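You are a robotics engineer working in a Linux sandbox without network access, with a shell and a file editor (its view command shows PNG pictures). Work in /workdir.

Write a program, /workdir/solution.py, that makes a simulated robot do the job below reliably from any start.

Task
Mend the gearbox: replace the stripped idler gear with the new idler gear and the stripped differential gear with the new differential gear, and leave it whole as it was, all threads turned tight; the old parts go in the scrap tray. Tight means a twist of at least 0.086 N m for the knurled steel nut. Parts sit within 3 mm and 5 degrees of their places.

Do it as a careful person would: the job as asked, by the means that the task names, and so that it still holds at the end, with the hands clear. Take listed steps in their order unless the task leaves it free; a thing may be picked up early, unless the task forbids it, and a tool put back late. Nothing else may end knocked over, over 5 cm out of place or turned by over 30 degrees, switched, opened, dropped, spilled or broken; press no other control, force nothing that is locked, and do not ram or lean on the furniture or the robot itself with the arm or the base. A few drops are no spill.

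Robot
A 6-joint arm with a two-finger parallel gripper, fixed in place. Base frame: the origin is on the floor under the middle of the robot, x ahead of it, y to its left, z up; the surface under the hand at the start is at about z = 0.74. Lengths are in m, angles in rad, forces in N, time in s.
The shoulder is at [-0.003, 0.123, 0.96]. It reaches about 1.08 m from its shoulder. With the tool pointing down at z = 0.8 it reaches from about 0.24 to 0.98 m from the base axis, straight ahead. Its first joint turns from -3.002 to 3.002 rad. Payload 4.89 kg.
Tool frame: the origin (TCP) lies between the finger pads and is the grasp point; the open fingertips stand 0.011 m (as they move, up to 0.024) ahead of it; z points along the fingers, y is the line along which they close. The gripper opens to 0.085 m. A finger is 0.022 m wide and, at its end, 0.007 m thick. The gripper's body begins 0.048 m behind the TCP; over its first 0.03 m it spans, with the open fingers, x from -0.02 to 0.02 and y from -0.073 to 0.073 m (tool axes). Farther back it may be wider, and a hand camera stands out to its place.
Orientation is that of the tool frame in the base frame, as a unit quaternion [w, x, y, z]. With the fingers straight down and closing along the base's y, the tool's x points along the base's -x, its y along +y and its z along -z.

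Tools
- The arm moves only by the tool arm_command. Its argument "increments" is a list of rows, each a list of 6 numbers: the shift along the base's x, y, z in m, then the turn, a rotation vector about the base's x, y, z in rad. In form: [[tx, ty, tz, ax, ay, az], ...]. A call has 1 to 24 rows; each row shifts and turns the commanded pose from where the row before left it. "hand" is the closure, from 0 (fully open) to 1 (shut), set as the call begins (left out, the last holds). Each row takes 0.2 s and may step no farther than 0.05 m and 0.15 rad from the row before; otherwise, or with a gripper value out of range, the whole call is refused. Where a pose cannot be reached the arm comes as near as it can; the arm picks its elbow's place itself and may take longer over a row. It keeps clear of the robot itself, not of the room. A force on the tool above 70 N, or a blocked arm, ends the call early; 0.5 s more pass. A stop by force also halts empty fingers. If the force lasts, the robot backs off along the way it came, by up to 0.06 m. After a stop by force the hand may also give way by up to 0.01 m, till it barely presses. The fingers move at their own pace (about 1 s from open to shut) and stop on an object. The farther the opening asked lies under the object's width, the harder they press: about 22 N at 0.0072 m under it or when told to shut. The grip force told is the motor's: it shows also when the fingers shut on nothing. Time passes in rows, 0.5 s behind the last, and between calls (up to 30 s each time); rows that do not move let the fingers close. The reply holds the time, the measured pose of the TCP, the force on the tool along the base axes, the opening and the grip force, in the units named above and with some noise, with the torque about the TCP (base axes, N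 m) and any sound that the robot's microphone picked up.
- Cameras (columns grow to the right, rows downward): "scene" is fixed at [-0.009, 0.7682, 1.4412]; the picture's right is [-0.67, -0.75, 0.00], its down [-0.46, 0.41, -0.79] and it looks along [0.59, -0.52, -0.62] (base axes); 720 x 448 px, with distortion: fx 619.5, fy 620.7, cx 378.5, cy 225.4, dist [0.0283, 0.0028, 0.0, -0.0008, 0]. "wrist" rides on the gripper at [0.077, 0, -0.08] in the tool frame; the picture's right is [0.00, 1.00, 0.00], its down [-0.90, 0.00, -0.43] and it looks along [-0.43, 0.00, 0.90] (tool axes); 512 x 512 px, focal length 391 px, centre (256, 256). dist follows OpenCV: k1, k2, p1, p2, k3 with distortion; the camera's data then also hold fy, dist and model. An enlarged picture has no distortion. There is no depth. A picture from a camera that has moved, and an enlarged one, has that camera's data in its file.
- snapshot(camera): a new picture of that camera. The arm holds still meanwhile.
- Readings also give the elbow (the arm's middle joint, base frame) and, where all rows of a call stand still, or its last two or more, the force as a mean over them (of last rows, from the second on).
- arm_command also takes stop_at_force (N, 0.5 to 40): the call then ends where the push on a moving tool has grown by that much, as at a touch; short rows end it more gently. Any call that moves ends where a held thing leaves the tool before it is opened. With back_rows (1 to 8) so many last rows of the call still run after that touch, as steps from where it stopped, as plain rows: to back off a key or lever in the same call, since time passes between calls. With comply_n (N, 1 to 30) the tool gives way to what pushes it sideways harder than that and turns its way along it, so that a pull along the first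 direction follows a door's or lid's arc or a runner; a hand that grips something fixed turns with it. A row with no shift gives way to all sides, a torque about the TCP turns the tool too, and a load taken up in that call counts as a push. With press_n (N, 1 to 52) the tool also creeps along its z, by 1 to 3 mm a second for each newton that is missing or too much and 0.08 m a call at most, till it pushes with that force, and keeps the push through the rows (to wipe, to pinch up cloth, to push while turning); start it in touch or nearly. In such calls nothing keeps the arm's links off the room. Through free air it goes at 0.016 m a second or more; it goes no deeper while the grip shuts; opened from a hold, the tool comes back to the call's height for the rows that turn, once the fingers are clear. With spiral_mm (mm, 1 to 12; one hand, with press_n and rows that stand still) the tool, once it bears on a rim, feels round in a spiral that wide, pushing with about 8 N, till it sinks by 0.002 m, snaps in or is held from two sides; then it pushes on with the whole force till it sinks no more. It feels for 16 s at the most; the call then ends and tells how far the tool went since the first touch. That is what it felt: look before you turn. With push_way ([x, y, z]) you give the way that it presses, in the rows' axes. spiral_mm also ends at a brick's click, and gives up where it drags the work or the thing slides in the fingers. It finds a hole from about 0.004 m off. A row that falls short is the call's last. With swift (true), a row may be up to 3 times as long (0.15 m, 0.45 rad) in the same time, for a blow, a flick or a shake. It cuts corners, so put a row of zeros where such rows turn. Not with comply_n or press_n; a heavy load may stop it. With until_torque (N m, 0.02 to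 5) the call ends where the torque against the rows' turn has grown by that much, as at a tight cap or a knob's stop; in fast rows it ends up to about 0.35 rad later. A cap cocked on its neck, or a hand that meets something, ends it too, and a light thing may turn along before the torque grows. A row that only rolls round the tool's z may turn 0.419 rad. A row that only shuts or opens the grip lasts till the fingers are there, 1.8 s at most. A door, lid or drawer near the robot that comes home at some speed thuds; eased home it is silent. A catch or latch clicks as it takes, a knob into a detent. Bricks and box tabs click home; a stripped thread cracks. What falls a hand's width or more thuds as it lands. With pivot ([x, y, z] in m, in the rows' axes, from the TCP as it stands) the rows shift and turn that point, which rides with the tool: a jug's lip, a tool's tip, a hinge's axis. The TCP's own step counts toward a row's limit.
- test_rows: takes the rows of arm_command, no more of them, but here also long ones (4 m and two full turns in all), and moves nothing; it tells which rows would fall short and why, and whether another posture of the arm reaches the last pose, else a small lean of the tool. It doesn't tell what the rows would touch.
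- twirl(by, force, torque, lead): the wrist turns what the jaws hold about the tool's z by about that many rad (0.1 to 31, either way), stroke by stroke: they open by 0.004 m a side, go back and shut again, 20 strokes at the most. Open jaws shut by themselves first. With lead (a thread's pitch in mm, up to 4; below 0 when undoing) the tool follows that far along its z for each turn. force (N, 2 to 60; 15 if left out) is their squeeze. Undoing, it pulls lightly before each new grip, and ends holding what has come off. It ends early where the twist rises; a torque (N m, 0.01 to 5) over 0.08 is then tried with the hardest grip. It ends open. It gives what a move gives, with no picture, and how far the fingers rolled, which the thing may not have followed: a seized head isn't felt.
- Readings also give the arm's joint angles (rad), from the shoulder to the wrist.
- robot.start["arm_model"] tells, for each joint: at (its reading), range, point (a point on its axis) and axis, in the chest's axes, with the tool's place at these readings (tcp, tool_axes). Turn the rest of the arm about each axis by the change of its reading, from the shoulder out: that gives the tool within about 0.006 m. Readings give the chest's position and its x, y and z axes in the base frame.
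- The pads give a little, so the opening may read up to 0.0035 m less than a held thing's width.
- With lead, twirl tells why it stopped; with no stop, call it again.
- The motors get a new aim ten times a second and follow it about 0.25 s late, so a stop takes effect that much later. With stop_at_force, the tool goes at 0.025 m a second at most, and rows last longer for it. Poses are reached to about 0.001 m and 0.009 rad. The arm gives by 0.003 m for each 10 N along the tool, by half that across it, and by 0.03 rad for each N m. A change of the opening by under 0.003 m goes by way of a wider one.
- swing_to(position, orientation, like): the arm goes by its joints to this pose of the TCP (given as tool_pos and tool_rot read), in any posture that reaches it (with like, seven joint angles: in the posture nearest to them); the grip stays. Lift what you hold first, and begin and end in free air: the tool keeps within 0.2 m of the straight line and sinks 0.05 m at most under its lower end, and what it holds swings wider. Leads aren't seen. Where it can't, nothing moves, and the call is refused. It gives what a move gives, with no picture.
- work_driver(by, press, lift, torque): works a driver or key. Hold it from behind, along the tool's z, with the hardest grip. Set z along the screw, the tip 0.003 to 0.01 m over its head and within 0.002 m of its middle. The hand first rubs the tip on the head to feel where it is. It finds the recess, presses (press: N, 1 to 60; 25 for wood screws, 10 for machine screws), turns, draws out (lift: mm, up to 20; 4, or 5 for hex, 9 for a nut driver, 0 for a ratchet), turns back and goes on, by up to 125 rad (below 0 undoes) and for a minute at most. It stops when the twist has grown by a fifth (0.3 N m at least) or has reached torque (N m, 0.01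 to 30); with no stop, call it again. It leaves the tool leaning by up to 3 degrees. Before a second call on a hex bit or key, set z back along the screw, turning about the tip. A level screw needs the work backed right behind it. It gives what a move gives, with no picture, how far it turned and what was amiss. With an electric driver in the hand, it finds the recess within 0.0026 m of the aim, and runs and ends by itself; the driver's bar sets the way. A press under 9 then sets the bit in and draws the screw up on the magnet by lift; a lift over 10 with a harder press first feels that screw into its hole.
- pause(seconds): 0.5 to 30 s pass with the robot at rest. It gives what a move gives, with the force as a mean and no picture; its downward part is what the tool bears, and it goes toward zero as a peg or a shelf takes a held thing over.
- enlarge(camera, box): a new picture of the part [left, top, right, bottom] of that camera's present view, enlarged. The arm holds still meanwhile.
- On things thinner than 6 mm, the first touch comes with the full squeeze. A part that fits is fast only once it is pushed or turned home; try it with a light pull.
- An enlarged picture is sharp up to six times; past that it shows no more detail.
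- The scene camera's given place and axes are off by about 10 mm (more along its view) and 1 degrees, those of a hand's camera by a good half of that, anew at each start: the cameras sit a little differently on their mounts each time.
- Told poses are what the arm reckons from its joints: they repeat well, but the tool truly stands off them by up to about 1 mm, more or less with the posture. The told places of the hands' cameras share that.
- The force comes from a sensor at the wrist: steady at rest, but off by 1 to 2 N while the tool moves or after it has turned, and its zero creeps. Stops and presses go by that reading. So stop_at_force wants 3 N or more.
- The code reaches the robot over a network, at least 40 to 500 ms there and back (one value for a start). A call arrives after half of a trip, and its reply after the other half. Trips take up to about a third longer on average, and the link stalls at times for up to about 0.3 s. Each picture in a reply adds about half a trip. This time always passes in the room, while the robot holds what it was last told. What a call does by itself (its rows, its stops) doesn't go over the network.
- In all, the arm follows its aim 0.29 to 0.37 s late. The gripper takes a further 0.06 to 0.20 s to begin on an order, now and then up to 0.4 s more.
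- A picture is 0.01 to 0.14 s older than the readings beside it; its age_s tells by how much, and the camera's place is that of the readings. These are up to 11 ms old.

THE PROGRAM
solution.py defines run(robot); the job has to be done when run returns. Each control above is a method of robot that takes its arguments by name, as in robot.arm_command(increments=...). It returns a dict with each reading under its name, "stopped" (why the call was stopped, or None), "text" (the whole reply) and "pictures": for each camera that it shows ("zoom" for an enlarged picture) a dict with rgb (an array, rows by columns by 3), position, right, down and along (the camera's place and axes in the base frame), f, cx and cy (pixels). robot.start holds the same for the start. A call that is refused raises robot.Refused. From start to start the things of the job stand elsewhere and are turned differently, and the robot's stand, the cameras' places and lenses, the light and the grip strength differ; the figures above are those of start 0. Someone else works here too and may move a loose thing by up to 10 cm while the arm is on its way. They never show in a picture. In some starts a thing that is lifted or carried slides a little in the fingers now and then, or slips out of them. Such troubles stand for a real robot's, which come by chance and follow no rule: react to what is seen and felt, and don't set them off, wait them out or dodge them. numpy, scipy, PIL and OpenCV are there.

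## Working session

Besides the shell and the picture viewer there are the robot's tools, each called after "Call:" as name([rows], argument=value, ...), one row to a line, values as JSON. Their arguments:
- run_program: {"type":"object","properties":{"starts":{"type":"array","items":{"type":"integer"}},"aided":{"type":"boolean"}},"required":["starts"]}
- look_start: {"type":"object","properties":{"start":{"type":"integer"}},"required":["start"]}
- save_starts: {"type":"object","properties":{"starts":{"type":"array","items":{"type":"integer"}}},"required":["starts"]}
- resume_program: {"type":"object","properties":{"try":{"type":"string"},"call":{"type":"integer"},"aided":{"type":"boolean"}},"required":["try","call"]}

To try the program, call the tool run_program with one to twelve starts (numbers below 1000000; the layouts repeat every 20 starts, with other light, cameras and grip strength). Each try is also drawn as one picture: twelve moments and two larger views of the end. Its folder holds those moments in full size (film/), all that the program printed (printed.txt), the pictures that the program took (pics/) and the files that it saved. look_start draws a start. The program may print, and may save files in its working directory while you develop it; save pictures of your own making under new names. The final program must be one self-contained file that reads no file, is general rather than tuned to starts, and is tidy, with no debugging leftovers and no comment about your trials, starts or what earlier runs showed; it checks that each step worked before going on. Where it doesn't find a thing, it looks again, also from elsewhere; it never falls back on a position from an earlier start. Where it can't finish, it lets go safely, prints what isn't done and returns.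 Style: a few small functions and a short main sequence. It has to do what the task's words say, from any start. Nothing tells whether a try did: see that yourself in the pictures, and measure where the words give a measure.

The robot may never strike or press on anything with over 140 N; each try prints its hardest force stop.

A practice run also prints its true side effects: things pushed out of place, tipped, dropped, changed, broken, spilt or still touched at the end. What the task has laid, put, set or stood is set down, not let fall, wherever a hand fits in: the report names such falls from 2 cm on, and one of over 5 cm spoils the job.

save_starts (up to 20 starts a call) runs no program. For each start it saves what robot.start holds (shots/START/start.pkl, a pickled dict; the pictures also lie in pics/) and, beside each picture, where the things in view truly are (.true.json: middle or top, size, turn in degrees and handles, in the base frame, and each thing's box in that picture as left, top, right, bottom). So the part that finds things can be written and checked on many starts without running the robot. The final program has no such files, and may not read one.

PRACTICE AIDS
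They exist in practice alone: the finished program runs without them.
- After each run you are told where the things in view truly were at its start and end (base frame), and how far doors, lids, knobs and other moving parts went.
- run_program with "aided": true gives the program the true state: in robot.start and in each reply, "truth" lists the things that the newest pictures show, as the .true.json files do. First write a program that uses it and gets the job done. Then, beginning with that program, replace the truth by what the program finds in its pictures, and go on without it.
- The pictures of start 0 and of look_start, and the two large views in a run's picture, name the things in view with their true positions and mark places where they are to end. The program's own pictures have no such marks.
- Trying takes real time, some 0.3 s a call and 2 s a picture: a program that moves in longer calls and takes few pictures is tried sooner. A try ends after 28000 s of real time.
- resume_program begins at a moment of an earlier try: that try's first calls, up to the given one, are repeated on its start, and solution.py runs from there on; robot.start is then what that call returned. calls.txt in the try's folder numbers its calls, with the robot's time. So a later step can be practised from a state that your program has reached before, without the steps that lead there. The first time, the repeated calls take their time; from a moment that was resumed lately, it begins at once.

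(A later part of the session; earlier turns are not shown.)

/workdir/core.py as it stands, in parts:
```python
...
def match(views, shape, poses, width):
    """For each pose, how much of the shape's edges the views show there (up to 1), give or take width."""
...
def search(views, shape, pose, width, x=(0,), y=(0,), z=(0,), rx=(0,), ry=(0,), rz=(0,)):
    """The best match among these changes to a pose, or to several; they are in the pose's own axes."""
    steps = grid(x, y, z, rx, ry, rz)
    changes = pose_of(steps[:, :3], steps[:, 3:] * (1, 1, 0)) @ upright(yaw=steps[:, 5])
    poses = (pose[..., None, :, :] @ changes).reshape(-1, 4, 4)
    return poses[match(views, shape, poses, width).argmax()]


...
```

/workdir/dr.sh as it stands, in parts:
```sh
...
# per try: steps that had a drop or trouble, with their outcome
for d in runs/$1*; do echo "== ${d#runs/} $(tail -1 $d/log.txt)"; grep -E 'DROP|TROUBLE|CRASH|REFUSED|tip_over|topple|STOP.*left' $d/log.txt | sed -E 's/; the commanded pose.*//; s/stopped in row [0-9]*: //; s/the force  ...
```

Call:
run_program(starts=[0,3,4,5,7,9,10,12,13,15,16,18], aided=true)

```text
start 0: the program ran to its end; ended at 1745 s after 859 calls; force stops 0; side effects: none; picture: runs/024_start0/film.png
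truly, at the start (base frame, m): idler gear middle [0.468, 0.348, 0.756], turned -77.0 degrees; differential gear middle [0.347, 0.22, 0.754], turned -14.0 degrees; gearbox cover middle [0.544, 0.319, 0.772], turned -90.0 degrees; spur gear middle [0.544, 0.357, 0.8], turned -90.0 degrees; knurled steel nut middle [0.544, 0.385, 0.787], turned -90.0 degrees; knurled steel nut middle [0.544, 0.253, 0.787], turned -90.0 degrees; knurled steel nut middle [0.544, 0.357, 0.811], turned -90.0 degrees; stripped differential gear middle [0.544, 0.295, 0.777], turned -90.0 degrees; scrap top [0.604, 0.531, 0.753], turned -90.0 degrees; gearbox case middle [0.544, 0.321, 0.782], turned -90.0 degrees; gearbox board middle [0.569, 0.316, 0.747], turned -90.0 degrees; scrap tray middle [0.604, 0.531, 0.76], turned -90.0 degrees
truly, at the end (base frame, m): idler gear middle [0.468, 0.347, 0.756], turned -77.0 degrees; differential gear middle [0.347, 0.22, 0.754], turned -14.0 degrees; gearbox cover middle [0.543, 0.318, 0.772], turned -90.0 degrees; spur gear middle [0.574, 0.138, 0.754], turned -90.0 degrees; knurled steel nut middle [0.592, 0.188, 0.755], turned 138.0 degrees; knurled steel nut middle [0.493, 0.177, 0.755], turned 83.0 degrees; knurled steel nut middle [0.544, 0.178, 0.755], turned 108.0 degrees; stripped differential gear middle [0.544, 0.294, 0.777], turned -90.0 degrees; scrap top [0.604, 0.531, 0.753], turned -90.0 degrees; gearbox case middle [0.543, 0.32, 0.782], turned -90.0 degrees; gearbox board middle [0.569, 0.315, 0.747], turned -90.0 degrees; scrap tray middle [0.604, 0.531, 0.76], turned -90.0 degrees; gearbox leaflet middle [0.844, 0.314, 0.873], turned -81.0 degrees
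Stopped, because practice over. Not done: set aside the cover; scrap the stripped idler gear; scrap the stripped differential gear; fit the new idler gear; fit the new differential gear; fit the cover; fit the cover's nut; fit the cover's nut; fit the spur gear; fit the spur gear's nut.

start 3: the program ran to its end; ended at 1688 s after 903 calls; force stops 0; side effects: none; picture: runs/024_start3/film.png
truly, at the start (base frame, m): idler gear middle [0.298, -0.688, 0.756], turned 63.0 degrees; differential gear middle [0.054, -0.535, 0.76], turned -97.0 degrees; gearbox cover middle [0.369, -0.594, 0.772], turned 180.0 degrees; spur gear middle [0.407, -0.594, 0.8], turned -180.0 degrees; knurled steel nut middle [0.435, -0.594, 0.787], turned 180.0 degrees; knurled steel nut middle [0.303, -0.594, 0.787], turned 180.0 degrees; knurled steel nut middle [0.407, -0.594, 0.811], turned 180.0 degrees; stripped differential gear middle [0.345, -0.594, 0.777], turned -180.0 degrees; scrap top [0.581, -0.654, 0.753], turned -180.0 degrees; gearbox case middle [0.371, -0.594, 0.782], turned 180.0 degrees; scrap tray middle [0.581, -0.654, 0.76], turned -180.0 degrees; gearbox board middle [0.366, -0.619, 0.747], turned -180.0 degrees
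truly, at the end (base frame, m): idler gear middle [0.299, -0.687, 0.756], turned 63.0 degrees; differential gear middle [0.053, -0.535, 0.76], turned -97.0 degrees; gearbox cover middle [0.37, -0.593, 0.772], turned 180.0 degrees; spur gear middle [0.19, -0.623, 0.754], turned -180.0 degrees; knurled steel nut middle [0.201, -0.553, 0.755], turned 66.0 degrees; knurled steel nut middle [0.23, -0.543, 0.755], turned 36.0 degrees; knurled steel nut middle [0.229, -0.593, 0.755], turned 26.0 degrees; stripped differential gear middle [0.346, -0.593, 0.777], turned 180.0 degrees; scrap top [0.581, -0.653, 0.753], turned -180.0 degrees; gearbox case middle [0.371, -0.593, 0.782], turned 180.0 degrees; gearbox board middle [0.366, -0.618, 0.747], turned -180.0 degrees; scrap tray middle [0.581, -0.653, 0.76], turned -180.0 degrees; gearbox leaflet middle [0.394, -0.914, 0.873], turned 166.0 degrees
Stopped, because practice over. Not done: set aside the cover; scrap the stripped idler gear; scrap the stripped differential gear; fit the new idler gear; fit the new differential gear; fit the cover; fit the cover's nut; fit the cover's nut; fit the spur gear; fit the spur gear's nut.

start 4: the program ran to its end; ended at 1655 s after 887 calls; force stops 0; side effects: none; picture: runs/024_start4/film.png
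truly, at the start (base frame, m): idler gear middle [0.351, 0.544, 0.756], turned 90.0 degrees; differential gear middle [0.274, 0.501, 0.763], turned -36.0 degrees; gearbox cover middle [0.159, 0.681, 0.772], turned -45.0 degrees; spur gear middle [0.132, 0.708, 0.8], turned -45.0 degrees; knurled steel nut middle [0.112, 0.728, 0.787], turned -45.0 degrees; knurled steel nut middle [0.206, 0.634, 0.787], turned -45.0 degrees; knurled steel nut middle [0.132, 0.708, 0.811], turned -45.0 degrees; stripped differential gear middle [0.176, 0.664, 0.777], turned -45.0 degrees; scrap top [0.052, 0.873, 0.753], turned -45.0 degrees; gearbox case middle [0.158, 0.682, 0.782], turned -45.0 degrees; gearbox board middle [0.179, 0.696, 0.747], turned -45.0 degrees; scrap tray middle [0.052, 0.873, 0.76], turned -45.0 degrees
truly, at the end (base frame, m): idler gear middle [0.35, 0.545, 0.756], turned 90.0 degrees; differential gear middle [0.273, 0.502, 0.763], turned -36.0 degrees; gearbox cover middle [0.228, 0.753, 0.758], turned -45.0 degrees; spur gear middle [0.308, 0.589, 0.754], turned -45.0 degrees; knurled steel nut middle [0.236, 0.604, 0.755], turned -161.0 degrees; knurled steel nut middle [0.221, 0.548, 0.755], turned 162.0 degrees; knurled steel nut middle [0.257, 0.583, 0.755], turned 153.0 degrees; stripped idler gear middle [0.147, 0.692, 0.77], turned -47.0 degrees; stripped differential gear middle [0.175, 0.664, 0.777], turned -46.0 degrees; scrap top [0.051, 0.874, 0.753], turned -45.0 degrees; gearbox case middle [0.157, 0.683, 0.782], turned -45.0 degrees; gearbox board middle [0.178, 0.697, 0.747], turned -45.0 degrees; scrap tray middle [0.051, 0.874, 0.76], turned -45.0 degrees; gearbox leaflet middle [0.284, 0.967, 0.873], turned -47.0 degrees
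Stopped, because practice over. Not done: set aside the cover; scrap the stripped idler gear; scrap the stripped differential gear; fit the new idler gear; fit the new differential gear; fit the cover; fit the cover's nut; fit the cover's nut; fit the spur gear; fit the spur gear's nut.

start 5: the program ran to its end; ended at 1619 s after 887 calls; force stops 0; side effects: none; picture: runs/024_start5/film.png
truly, at the start (base frame, m): idler gear middle [0.467, -0.543, 0.747], turned 70.0 degrees; differential gear middle [0.445, -0.418, 0.763], turned -78.0 degrees; gearbox cover middle [0.681, -0.301, 0.772], turned -135.0 degrees; spur gear middle [0.708, -0.274, 0.8], turned -135.0 degrees; knurled steel nut middle [0.728, -0.254, 0.787], turned -135.0 degrees; knurled steel nut middle [0.634, -0.347, 0.787], turned -135.0 degrees; knurled steel nut middle [0.708, -0.274, 0.811], turned -135.0 degrees; stripped differential gear middle [0.664, -0.318, 0.777], turned -135.0 degrees; scrap top [0.873, -0.193, 0.753], turned -135.0 degrees
truly, at the end (base frame, m): differential gear middle [0.445, -0.418, 0.763], turned -78.0 degrees; gearbox cover middle [0.68, -0.301, 0.772], turned -135.0 degrees; spur gear middle [0.576, -0.449, 0.754], turned -135.0 degrees; knurled steel nut middle [0.547, -0.364, 0.755], turned 105.0 degrees; knurled steel nut middle [0.605, -0.376, 0.755], turned 90.0 degrees; knurled steel nut middle [0.583, -0.4, 0.755], turned 75.0 degrees; stripped differential gear middle [0.664, -0.318, 0.777], turned -135.0 degrees; scrap top [0.874, -0.193, 0.753], turned -135.0 degrees; gearbox case middle [0.682, -0.299, 0.782], turned -135.0 degrees; gearbox board middle [0.697, -0.32, 0.747], turned -135.0 degrees; scrap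 tray middle [0.874, -0.193, 0.76], turned -135.0 degrees; gearbox leaflet middle [0.871, -0.527, 0.873], turned -146.0 degrees
Stopped, because practice over. Not done: set aside the cover; scrap the stripped idler gear; scrap the stripped differential gear; fit the new idler gear; fit the new differential gear; fit the cover; fit the cover's nut; fit the cover's nut; fit the spur gear; fit the spur gear's nut.

start 7: the program ran to its end; ended at 1679 s after 945 calls; force stops 0; side effects: none; picture: runs/024_start7/film.png
truly, at the start (base frame, m): idler gear middle [0.147, -0.669, 0.756], turned 89.0 degrees; differential gear middle [0.048, -0.558, 0.763], turned 135.0 degrees; gearbox cover middle [0.319, -0.594, 0.772], turned 180.0 degrees; spur gear middle [0.357, -0.594, 0.8], turned -180.0 degrees; knurled steel nut middle [0.385, -0.594, 0.787], turned 180.0 degrees; knurled steel nut middle [0.253, -0.594, 0.787], turned 180.0 degrees; knurled steel nut middle [0.357, -0.594, 0.811], turned 180.0 degrees; stripped differential gear middle [0.295, -0.594, 0.777], turned -180.0 degrees; scrap top [0.531, -0.654, 0.753], turned -180.0 degrees; gearbox case middle [0.321, -0.594, 0.782], turned 180.0 degrees; gearbox board middle [0.316, -0.619, 0.747], turned -180.0 degrees; scrap tray middle [0.531, -0.654, 0.76], turned -180.0 degrees; gearbox leaflet middle [0.343, -0.88, 0.873], turned 178.0 degrees
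truly, at the end (base frame, m): idler gear middle [0.147, -0.669, 0.756], turned 89.0 degrees; differential gear middle [0.048, -0.558, 0.763], turned 135.0 degrees; gearbox cover middle [0.32, -0.595, 0.772], turned 180.0 degrees; spur gear middle [0.15, -0.564, 0.754], turned 180.0 degrees; knurled steel nut middle [0.19, -0.645, 0.755], turned 59.0 degrees; knurled steel nut middle [0.21, -0.595, 0.755], turned 41.0 degrees; knurled steel nut middle [0.18, -0.596, 0.755], turned 24.0 degrees; stripped differential gear middle [0.296, -0.595, 0.777], turned -180.0 degrees; scrap top [0.531, -0.654, 0.753], turned -180.0 degrees; gearbox case middle [0.322, -0.595, 0.782], turned 180.0 degrees; gearbox board middle [0.316, -0.619, 0.747], turned -180.0 degrees; scrap tray middle [0.531, -0.654, 0.76], turned -180.0 degrees; gearbox leaflet middle [0.343, -0.88, 0.873], turned 178.0 degrees
Stopped, because practice over. Not done: set aside the cover; scrap the stripped idler gear; scrap the stripped differential gear; fit the new idler gear; fit the new differential gear; fit the cover; fit the cover's nut; fit the cover's nut; fit the spur gear; fit the spur gear's nut.

start 9: the program ran to its end; ended at 1638 s after 885 calls; force stops 0; side effects: none; picture: runs/024_start9/film.png
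truly, at the start (base frame, m): idler gear middle [0.629, 0.32, 0.756], turned 101.0 degrees; differential gear middle [0.414, 0.398, 0.754], turned 168.0 degrees; gearbox cover middle [0.544, 0.319, 0.772], turned -90.0 degrees; spur gear middle [0.544, 0.357, 0.8], turned -90.0 degrees; knurled steel nut middle [0.544, 0.385, 0.787], turned -90.0 degrees; knurled steel nut middle [0.544, 0.253, 0.787], turned -90.0 degrees; knurled steel nut middle [0.544, 0.357, 0.811], turned -90.0 degrees; stripped differential gear middle [0.544, 0.295, 0.777], turned -90.0 degrees; scrap top [0.604, 0.531, 0.753], turned -90.0 degrees; gearbox case middle [0.544, 0.321, 0.782], turned -90.0 degrees; gearbox board middle [0.569, 0.316, 0.747], turned -90.0 degrees
truly, at the end (base frame, m): idler gear middle [0.543, 0.335, 0.77], turned -154.0 degrees; differential gear middle [0.543, 0.296, 0.777], turned 155.0 degrees; gearbox cover middle [0.643, 0.22, 0.758], turned -90.0 degrees; spur gear middle [0.563, 0.14, 0.754], turned -90.0 degrees; knurled steel nut middle [0.493, 0.18, 0.755], turned 148.0 degrees; knurled steel nut middle [0.543, 0.21, 0.755], turned 121.0 degrees; knurled steel nut middle [0.543, 0.18, 0.755], turned 112.0 degrees; stripped idler gear middle [0.6, 0.56, 0.76], turned -35.0 degrees; stripped differential gear middle [0.599, 0.512, 0.767], turned -87.0 degrees; scrap top [0.603, 0.532, 0.753], turned -90.0 degrees; gearbox case middle [0.543, 0.322, 0.782], turned -90.0 degrees; gearbox board middle [0.568, 0.317, 0.747], turned -90.0 degrees; scrap tray middle [0.603, 0.532, 0.76], turned -90.0 degrees; gearbox leaflet middle [0.834, 0.419, 0.873], turned -94.0 degrees
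Stopped, because practice over. Not done: scrap the stripped differential gear; fit the new idler gear; fit the new differential gear; fit the cover; fit the cover's nut; fit the cover's nut; fit the spur gear; fit the spur gear's nut.

start 10: the program ran to its end; ended at 1693 s after 829 calls; force stops 0; side effects: none; picture: runs/024_start10/film.png
truly, at the start (base frame, m): idler gear middle [0.382, 0.628, 0.756], turned -165.0 degrees; differential gear middle [0.281, 0.485, 0.76], turned 48.0 degrees; gearbox cover middle [0.23, 0.681, 0.772], turned -45.0 degrees; spur gear middle [0.203, 0.708, 0.8], turned -45.0 degrees; knurled steel nut middle [0.183, 0.728, 0.787], turned -45.0 degrees; knurled steel nut middle [0.276, 0.634, 0.787], turned -45.0 degrees; knurled steel nut middle [0.203, 0.708, 0.811], turned -45.0 degrees; stripped differential gear middle [0.247, 0.664, 0.777], turned -45.0 degrees; scrap top [0.122, 0.873, 0.753], turned -45.0 degrees
truly, at the end (base frame, m): idler gear middle [0.381, 0.626, 0.756], turned -165.0 degrees; differential gear middle [0.281, 0.482, 0.76], turned 48.0 degrees; gearbox cover middle [0.229, 0.678, 0.772], turned -44.0 degrees; spur gear middle [0.379, 0.573, 0.754], turned -45.0 degrees; knurled steel nut middle [0.308, 0.599, 0.755], turned -174.0 degrees; knurled steel nut middle [0.287, 0.551, 0.755], turned 158.0 degrees; knurled steel nut middle [0.329, 0.579, 0.755], turned 153.0 degrees; stripped differential gear middle [0.247, 0.661, 0.777], turned -45.0 degrees; scrap top [0.12, 0.87, 0.753], turned -45.0 degrees; gearbox case middle [0.228, 0.679, 0.782], turned -44.0 degrees; gearbox board middle [0.249, 0.694, 0.747], turned -44.0 degrees; scrap tray middle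 [0.12, 0.87, 0.76], turned -45.0 degrees; gearbox leaflet middle [0.395, 0.919, 0.873], turned -37.0 degrees
Stopped, because practice over. Not done: set aside the cover; scrap the stripped idler gear; scrap the stripped differential gear; fit the new idler gear; fit the new differential gear; fit the cover; fit the cover's nut; fit the cover's nut; fit the spur gear; fit the spur gear's nut.

start 12: the program ran to its end; ended at 1912 s after 939 calls; force stops 0; side effects: none; picture: runs/024_start12/film.png
truly, at the start (base frame, m): idler gear middle [0.665, -0.151, 0.756], turned -23.0 degrees; differential gear middle [0.713, -0.026, 0.763], turned 136.0 degrees; gearbox cover middle [0.644, 0.119, 0.772], turned -90.0 degrees; spur gear middle [0.644, 0.157, 0.8], turned -90.0 degrees; knurled steel nut middle [0.644, 0.185, 0.787], turned -90.0 degrees; knurled steel nut middle [0.644, 0.053, 0.787], turned -90.0 degrees; knurled steel nut middle [0.644, 0.157, 0.811], turned -90.0 degrees; stripped differential gear middle [0.644, 0.095, 0.777], turned -90.0 degrees; scrap top [0.704, 0.331, 0.753], turned -90.0 degrees; gearbox case middle [0.644, 0.121, 0.782], turned -90.0 degrees; gearbox board middle [0.669, 0.116, 0.747], turned -90.0 degrees
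truly, at the end (base frame, m): idler gear middle [0.643, 0.134, 0.77], turned -64.0 degrees; differential gear middle [0.693, -0.021, 0.763], turned 135.0 degrees; gearbox cover middle [0.744, 0.119, 0.758], turned -90.0 degrees; spur gear middle [0.614, -0.062, 0.754], turned -90.0 degrees; knurled steel nut middle [0.683, -0.082, 0.755], turned 148.0 degrees; knurled steel nut middle [0.594, -0.011, 0.755], turned 144.0 degrees; knurled steel nut middle [0.644, -0.021, 0.755], turned 135.0 degrees; stripped idler gear middle [0.679, 0.289, 0.767], turned 0.0 degrees; stripped differential gear middle [0.71, 0.33, 0.767], turned 11.0 degrees; scrap top [0.704, 0.331, 0.753], turned -90.0 degrees; gearbox case middle [0.644, 0.12, 0.782], turned -90.0 degrees; gearbox board middle [0.669, 0.116, 0.747], turned -90.0 degrees; scrap tray middle [0.704, 0.331, 0.76], turned -90.0 degrees; gearbox leaflet middle [0.961, 0.247, 0.873], turned -89.0 degrees
Stopped, because practice over. Not done: scrap the stripped differential gear; fit the new idler gear; fit the new differential gear; fit the cover; fit the cover's nut; fit the cover's nut; fit the spur gear; fit the spur gear's nut.

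start 13: the program ran to its end; ended at 1719 s after 1086 calls; force stops 0; side effects: none; picture: runs/024_start13/film.png
truly, at the start (base frame, m): idler gear middle [0.209, -0.722, 0.756], turned -97.0 degrees; differential gear middle [0.048, -0.627, 0.763], turned 112.0 degrees; gearbox cover middle [0.319, -0.644, 0.772], turned 180.0 degrees; spur gear middle [0.357, -0.644, 0.8], turned -180.0 degrees; knurled steel nut middle [0.385, -0.644, 0.787], turned 180.0 degrees; knurled steel nut middle [0.253, -0.644, 0.787], turned 180.0 degrees; knurled steel nut middle [0.357, -0.644, 0.811], turned 180.0 degrees; stripped differential gear middle [0.295, -0.644, 0.777], turned -180.0 degrees; scrap top [0.531, -0.704, 0.753], turned -180.0 degrees
truly, at the end (base frame, m): idler gear middle [0.209, -0.722, 0.756], turned -97.0 degrees; differential gear middle [0.048, -0.627, 0.763], turned 112.0 degrees; gearbox cover middle [0.319, -0.644, 0.772], turned -180.0 degrees; spur gear middle [0.357, -0.644, 0.8], turned 122.0 degrees; knurled steel nut middle [0.385, -0.643, 0.787], turned -180.0 degrees; knurled steel nut middle [0.253, -0.644, 0.787], turned -180.0 degrees; knurled steel nut middle [0.181, -0.644, 0.755], turned -67.0 degrees; stripped differential gear middle [0.295, -0.644, 0.777], turned -180.0 degrees; scrap top [0.531, -0.704, 0.753], turned -180.0 degrees; gearbox case middle [0.321, -0.644, 0.782], turned -180.0 degrees; gearbox board middle [0.316, -0.669, 0.747], turned -180.0 degrees; scrap tray middle [0.531, -0.704, 0.76], turned -180.0 degrees; gearbox leaflet middle [0.352, -0.948, 0.873], turned -171.0 degrees
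Stopped, because practice over. Not done: set aside the spur gear; set aside the cover's nut; set aside the cover's nut; set aside the cover; scrap the stripped idler gear; scrap the stripped differential gear; fit the new idler gear; fit the new differential gear; fit the cover; fit the cover's nut; fit the cover's nut; fit the spur gear; fit the spur gear's nut.

start 15: the program ran to its end; ended at 1769 s after 1067 calls; force stops 0; side effects: none; picture: runs/024_start15/film.png
truly, at the start (base frame, m): idler gear middle [0.372, 0.554, 0.756], turned 131.0 degrees; differential gear middle [0.055, 0.585, 0.754], turned 42.0 degrees; gearbox cover middle [0.159, 0.681, 0.772], turned -45.0 degrees; spur gear middle [0.132, 0.708, 0.8], turned -45.0 degrees; knurled steel nut middle [0.112, 0.728, 0.787], turned -45.0 degrees; knurled steel nut middle [0.206, 0.634, 0.787], turned -45.0 degrees; knurled steel nut middle [0.132, 0.708, 0.811], turned -45.0 degrees; stripped differential gear middle [0.176, 0.664, 0.777], turned -45.0 degrees; scrap top [0.052, 0.873, 0.753], turned -45.0 degrees
truly, at the end (base frame, m): idler gear middle [0.372, 0.554, 0.756], turned 131.0 degrees; differential gear middle [0.055, 0.585, 0.754], turned 42.0 degrees; gearbox cover middle [0.159, 0.68, 0.772], turned -45.0 degrees; spur gear middle [0.132, 0.707, 0.8], turned -43.0 degrees; knurled steel nut middle [0.112, 0.727, 0.787], turned -45.0 degrees; knurled steel nut middle [0.205, 0.634, 0.787], turned -45.0 degrees; knurled steel nut middle [0.132, 0.707, 0.815], turned -60.0 degrees; stripped differential gear middle [0.176, 0.663, 0.777], turned -45.0 degrees; scrap top [0.051, 0.873, 0.753], turned -45.0 degrees; gearbox case middle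 [0.157, 0.682, 0.782], turned -45.0 degrees; gearbox board middle [0.179, 0.696, 0.747], turned -45.0 degrees; scrap tray middle [0.051, 0.873, 0.76], turned -45.0 degrees; gearbox leaflet middle [0.391, 0.883, 0.873], turned -31.0 degrees
Stopped, because practice over. Not done: set aside the spur gear; set aside the cover's nut; set aside the cover's nut; set aside the cover; scrap the stripped idler gear; scrap the stripped differential gear; fit the new idler gear; fit the new differential gear; fit the cover; fit the cover's nut; fit the cover's nut; fit the spur gear; fit the spur gear's nut.

start 16: the program ran to its end; ended at 1638 s after 923 calls; force stops 0; side effects: none; picture: runs/024_start16/film.png
truly, at the start (base frame, m): idler gear middle [0.354, 0.445, 0.756], turned -1.0 degrees; differential gear middle [0.35, 0.592, 0.763], turned 42.0 degrees; gearbox cover middle [0.23, 0.681, 0.772], turned -45.0 degrees; spur gear middle [0.203, 0.708, 0.8], turned -45.0 degrees; knurled steel nut middle [0.183, 0.728, 0.787], turned -45.0 degrees; knurled steel nut middle [0.276, 0.634, 0.787], turned -45.0 degrees; knurled steel nut middle [0.203, 0.708, 0.811], turned -45.0 degrees; stripped differential gear middle [0.247, 0.664, 0.777], turned -45.0 degrees; scrap top [0.122, 0.873, 0.753], turned -45.0 degrees; gearbox case middle [0.228, 0.682, 0.782], turned -45.0 degrees; gearbox board middle [0.25, 0.696, 0.747], turned -45.0 degrees
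truly, at the end (base frame, m): idler gear middle [0.354, 0.446, 0.756], turned -1.0 degrees; differential gear middle [0.35, 0.592, 0.763], turned 42.0 degrees; gearbox cover middle [0.23, 0.682, 0.772], turned -45.0 degrees; spur gear middle [0.358, 0.527, 0.754], turned -45.0 degrees; knurled steel nut middle [0.407, 0.576, 0.755], turned -172.0 degrees; knurled steel nut middle [0.301, 0.54, 0.755], turned 151.0 degrees; knurled steel nut middle [0.287, 0.568, 0.755], turned 156.0 degrees; stripped differential gear middle [0.247, 0.664, 0.777], turned -45.0 degrees; scrap top [0.122, 0.873, 0.753], turned -45.0 degrees; gearbox case middle [0.229, 0.683, 0.782], turned -45.0 degrees; gearbox board middle [0.25, 0.697, 0.747], turned -45.0 degrees; scrap tray middle [0.122, 0.873, 0.76], turned -45.0 degrees; gearbox leaflet middle [0.453, 0.895, 0.873], turned -38.0 degrees
Stopped, because practice over. Not done: set aside the cover; scrap the stripped idler gear; scrap the stripped differential gear; fit the new idler gear; fit the new differential gear; fit the cover; fit the cover's nut; fit the cover's nut; fit the spur gear; fit the spur gear's nut.

start 18: the program ran to its end; ended at 1672 s after 849 calls; force stops 0; side effects: none; picture: runs/024_start18/film.png
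truly, at the start (base frame, m): idler gear middle [0.447, -0.569, 0.756], turned 72.0 degrees; differential gear middle [0.251, -0.548, 0.762], turned 147.0 degrees; gearbox cover middle [0.369, -0.644, 0.772], turned 180.0 degrees; spur gear middle [0.407, -0.644, 0.8], turned -180.0 degrees; knurled steel nut middle [0.435, -0.644, 0.787], turned 180.0 degrees; knurled steel nut middle [0.303, -0.644, 0.787], turned 180.0 degrees; knurled steel nut middle [0.407, -0.644, 0.811], turned 180.0 degrees; stripped differential gear middle [0.345, -0.644, 0.777], turned -180.0 degrees; scrap top [0.581, -0.704, 0.753], turned -180.0 degrees; gearbox case middle [0.371, -0.644, 0.782], turned 180.0 degrees; gearbox board middle [0.366, -0.669, 0.747], turned -180.0 degrees; scrap tray middle [0.581, -0.704, 0.76], turned -180.0 degrees
truly, at the end (base frame, m): idler gear middle [0.447, -0.569, 0.756], turned 72.0 degrees; differential gear middle [0.251, -0.547, 0.761], turned 147.0 degrees; gearbox cover middle [0.37, -0.745, 0.758], turned -180.0 degrees; spur gear middle [0.19, -0.655, 0.754], turned -180.0 degrees; knurled steel nut middle [0.241, -0.695, 0.755], turned 58.0 degrees; knurled steel nut middle [0.26, -0.645, 0.755], turned 32.0 degrees; knurled steel nut middle [0.231, -0.645, 0.755], turned 25.0 degrees; stripped idler gear middle [0.385, -0.644, 0.77], turned 180.0 degrees; stripped differential gear middle [0.346, -0.645, 0.777], turned -178.0 degrees; scrap top [0.581, -0.704, 0.753], turned -180.0 degrees; gearbox case middle [0.372, -0.645, 0.782], turned -180.0 degrees; gearbox board middle [0.366, -0.669, 0.747], turned -180.0 degrees; scrap tray middle [0.581, -0.704, 0.76], turned -180.0 degrees; gearbox leaflet middle [0.389, -0.948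, 0.873], turned 166.0 degrees
Stopped, because practice over. Not done: set aside the cover; scrap the stripped idler gear; scrap the stripped differential gear; fit the new idler gear; fit the new differential gear; fit the cover; fit the cover's nut; fit the cover's nut; fit the spur gear; fit the spur gear's nut.
```

```bash
cd /workdir && for d in runs/024*; do echo "== ${d#runs/} $(tail -1 $d/log.txt)"; grep -E 'DROP|TROUBLE|CRASH|REFUSED|tip_over|topple|STOP.*left|OFFSET' $d/log.txt | grep -v "let go on purpose" | awk '/DROP|left/{on=1} on' | sed -E 's/; the commanded pose.*//; s/stopped in row [0-9]*: //; s/the force on the tool changed by as much as was asked/force/' | python3 -c "
import sys,re
out=''
for l in sys.stdin:
    n,t=re.match(r'\[(\d+) (\d+)\]',l).groups()
    if 'DROP' in l:
        m=re.search(r'DROP (.*) \((\S+) (\S+) (\S+)',l); out+=f'\n{n}/{t}s {m[1][:14]} @{float(m[2]):.0f},{float(m[3]):.0f},{float(m[4]):.0f}:'
    elif 'OFFSET' in l:
        a=float(re.search(r' l([\d.]+)\)',l)[1]); out+=f' l{a:.0f}' if a else ' .'
    elif 'TROUBLE' in l: out+=' !'+l.split('TROUBLE ')[1].strip()[-32:]
    elif 'left' in l: out+=' SLIP'
    else: out+=' '+l.split()[-2 if 'topple' in l else -1]
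print(out.strip())"; done | cut -c1-170
```

```text
== 024_start0 [859 1745] END 0 unreachable tests cpu 151
298/655s cover @35,14,102: l29 .
363/778s cover @15,15,104: l38 SLIP !ed: the held thing left the tool l47 . .
442/933s cover @13,15,101: l56 topple !the cover stands on its edge l40 . .
599/1242s cover @31,14,104: l30 . . !the cover is not in the hand .
674/1385s cover @21,-2,102: l37 . .
752/1535s cover @32,14,103: l29 . .
802/1629s cover @25,13,103: l36 topple !the cover stands on its edge l30 .
== 024_start10 [829 1693] END 0 unreachable tests cpu 103
275/601s cover @24,14,102: l31 .
331/704s cover @3,14,104: . . .
383/800s cover @22,14,101: l41 topple !the cover stands on its edge l29 .
461/948s cover @29,15,104: l39 topple !the cover stands on its edge l28 . .
522/1060s cover @16,14,103: l37 .
575/1166s cover @34,15,103: l29 . .
625/1255s cover @6,14,103: l14 .
678/1359s cover @36,14,104: l28 . .
728/1450s cover @28,14,103: l29 !the cover does not go on . .
== 024_start12 [939 1912] END 0 unreachable tests cpu 436
275/545s stripped idler @33,143,90: .
317/614s stripped diffe @0,-24,115: l20 . .
433/873s new idler gear @21,-270,82: . . .
485/966s new differenti @69,-145,70: . .
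534/1054s new differenti @0,-24,115: . .
584/1160s new idler gear @-0,15,58: !ew idler gear is not in the hand . . .
630/1254s new idler gear @0,-230,57: . . .
684/1352s new differenti @-0,-24,88: .
709/1409s new differenti @0,-24,94: . .
751/1492s new idler gear @0,15,60: l24 . .
801/1586s new idler gear @-1,-12,103: . tip_over . tip_over . tip_over . .
== 024_start13 [1086 1719] END 0 unreachable tests cpu 172
157/263s spur gear @51,-106,98: l16 . .
221/356s spur gear's nu @-1,-117,84: . . .
280/457s spur gear's nu @-0,38,100: . .
333/544s spur gear @0,38,95: . . .
384/619s spur gear @20,-108,99: l10 . .
445/710s spur gear's nu @0,-140,32: . . .
504/811s spur gear's nu @-0,38,99: . .
549/882s spur gear @0,38,93: !the spur gear is not in the hand . . .
597/955s spur gear @-20,-180,60: . . .
667/1052s spur gear's nu @-0,38,102: . .
699/1105s spur gear's nu @-0,38,98: !ur gear's nut is not in the hand . .
759/1208s spur gear @-0,38,95: . . .
808/1280s spur gear @30,-171,27: SLIP !the spur gear is not in the hand . . .
869/1370s spur gear's nu @0,37,102: . .
894/1412s spur gear's nu @0,38,89: .
948/1506s spur gear @5,-66,100: l16 . . tip_over
1014/1600s spur gear @46,-192,89: . tip_over . .
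== 024_start15 [1067 1768] END 0 unreachable tests cpu 237
131/225s spur gear @10,-40,101: l12 . . .
226/364s spur gear's nu @-1,-119,83: . . . .
322/522s spur gear's nu @-1,38,96: !ur gear's nut is not in the hand . .
374/610s spur gear @-0,38,86: !the spur gear is not in the hand . . .
421/683s spur gear @30,-180,27: SLIP !the spur gear is not in the hand . . .
478/769s spur gear's nu @-1,-141,48: . . .
535/866s spur gear's nu @0,38,87: .
575/928s spur gear @16,-70,100: . . !the hand was stopped: force . tip_over
637/1016s spur gear @-34,-133,46: . tip_over !the spur gear is not in the hand l11 . .
736/1176s spur gear's nu @-0,12,103: . . . .
824/1311s spur gear's nu @0,38,89: SLIP !ed: the held thing left the tool .
871/1426s spur gear @-0,38,88: !the spur gear is not in the hand . . .
917/1500s spur gear @20,-180,76: . . .
972/1585s spur gear's nu @-17,-153,33: !ur gear's nut does not come free . tip_over . tip_over . .
== 024_start16 [923 1638] END 2 unreachable tests cpu 113
271/545s cover @5,15,102: l14 .
324/638s cover @23,14,104: l31 . .
374/716s cover @10,12,102: l29 .
430/816s cover @37,13,103: l13 . .
480/893s cover @34,14,103: l28 .
534/984s cover @14,15,103: l37 . .
584/1067s cover @4,14,103: l7 .
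636/1158s cover @13,14,101: l37 . .
686/1240s cover @4,15,101: .
713/1286s cover @10,14,103: l26 topple !the cover stands on its edge l26 . .
777/1391s cover @18,14,102: l36 .
831/1488s cover @36,14,103: l29 . .
881/1568s cover @32,14,103: l28 .
== 024_start18 [849 1672] END 0 unreachable tests cpu 100
292/626s cover @34,14,102: l9 . .
371/773s cover @13,13,103: l37 . .
421/864s cover @32,15,101: l29 .
475/966s cover @24,13,104: l40 . .
525/1056s cover @16,13,103: l40 topple !the cover stands on its edge l29 .
593/1187s cover @35,14,103: l13 . .
643/1276s cover @13,15,101: l35 .
697/1383s cover @4,14,103: l15 . .
748/1478s cover @29,14,101: l40 topple !the cover stands on its edge l29 .
816/1611s cover @30,14,103: l28 .
== 024_start3 [903 1688] END 0 unreachable tests cpu 146
274/566s cover @6,16,100: l18 .
326/660s cover @28,23,101: l40 topple !the cover stands on its edge l29 . .
387/767s cover @27,22,102: l26 . .
465/900s cover @10,17,105: l38 . .
515/985s cover @16,19,103: l38 .
567/1081s cover @30,24,104: l27 . .
617/1166s cover @14,18,101: l56 topple !the cover stands on its edge l40 . .
774/1447s cover @22,20,102: l40 topple !the cover stands on its edge l29 . .
835/1554s cover @34,24,101: l11 . .
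== 024_start4 [887 1654] END 0 unreachable tests cpu 115
275/575s cover @9,14,102: l40 . .
354/715s cover @8,14,104: l31 . .
404/802s cover @28,14,102: l30 .
473/924s cover @31,14,103: l29 . .
522/1008s cover @38,14,100: l28 . !the cover is not in the hand . .
634/1202s cover @10,15,102: l36 . .
685/1289s cover @29,14,103: l29 .
740/1389s cover @18,14,103: l40 topple !the cover stands on its edge l26 . .
801/1500s cover @6,15,102: l14 .
854/1596s cover @37,15,103: l28 .
== 024_start5 [887 1619] END 0 unreachable tests cpu 104
276/565s cover @28,15,103: l40 topple !the cover stands on its edge l29 .
344/688s cover @25,15,104: l30 . .
395/769s cover @12,13,102: l55 !the arm does not reach that far l55 topple !the cover stands on its edge l40 . .
499/950s cover @7,14,103: l38 . .
549/1033s cover @39,14,101: l29 !r does not lie right in the hand . .
639/1183s cover @34,14,104: l8 . .
689/1269s cover @6,16,102: l15 .
742/1365s cover @16,14,104: l31 . .
793/1447s cover @14,14,102: l56 !the arm does not reach that far l56 topple !the cover stands on its edge l40 . .
== 024_start7 [945 1678] END 0 unreachable tests cpu 132
276/548s cover @32,14,104: l11 . .
354/678s cover @16,14,104: l31 SLIP !ed: the held thing left the tool . . tip_over .
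444/837s cover @21,-15,102: l31 .
498/929s cover @37,13,103: l9 . .
548/1010s cover @26,14,104: l40 topple !the cover stands on its edge l29 .
617/1128s cover @4,14,104: l14 . .
667/1209s cover @39,15,102: l29 . .
754/1350s cover @24,14,102: l37 . .
804/1435s cover @5,14,102: l11 .
856/1526s cover @15,13,103: l38 . .
906/1610s cover @4,14,102: l14 .
== 024_start9 [885 1638] END 0 unreachable tests cpu 279
281/549s stripped idler @6,41,104: l11 .
338/635s stripped diffe @-0,-24,94: . . .
393/722s new idler gear @44,8,104: l19 . .
468/864s new differenti @-110,62,88: l9 .
521/950s new differenti @-17,-80,116: l6 .
568/1031s new idler gear @2,-40,104: . . .
628/1144s new idler gear @-68,-104,82: . . .
685/1236s new differenti @-0,-22,106: .
708/1288s new differenti @-0,-24,71: !erential gear is not in the hand . .
754/1379s new idler gear @-58,-104,85: . .
782/1433s new idler gear @-57,-102,83: . . .
837/1531s new differenti @-25,-106,115: l16 .
```

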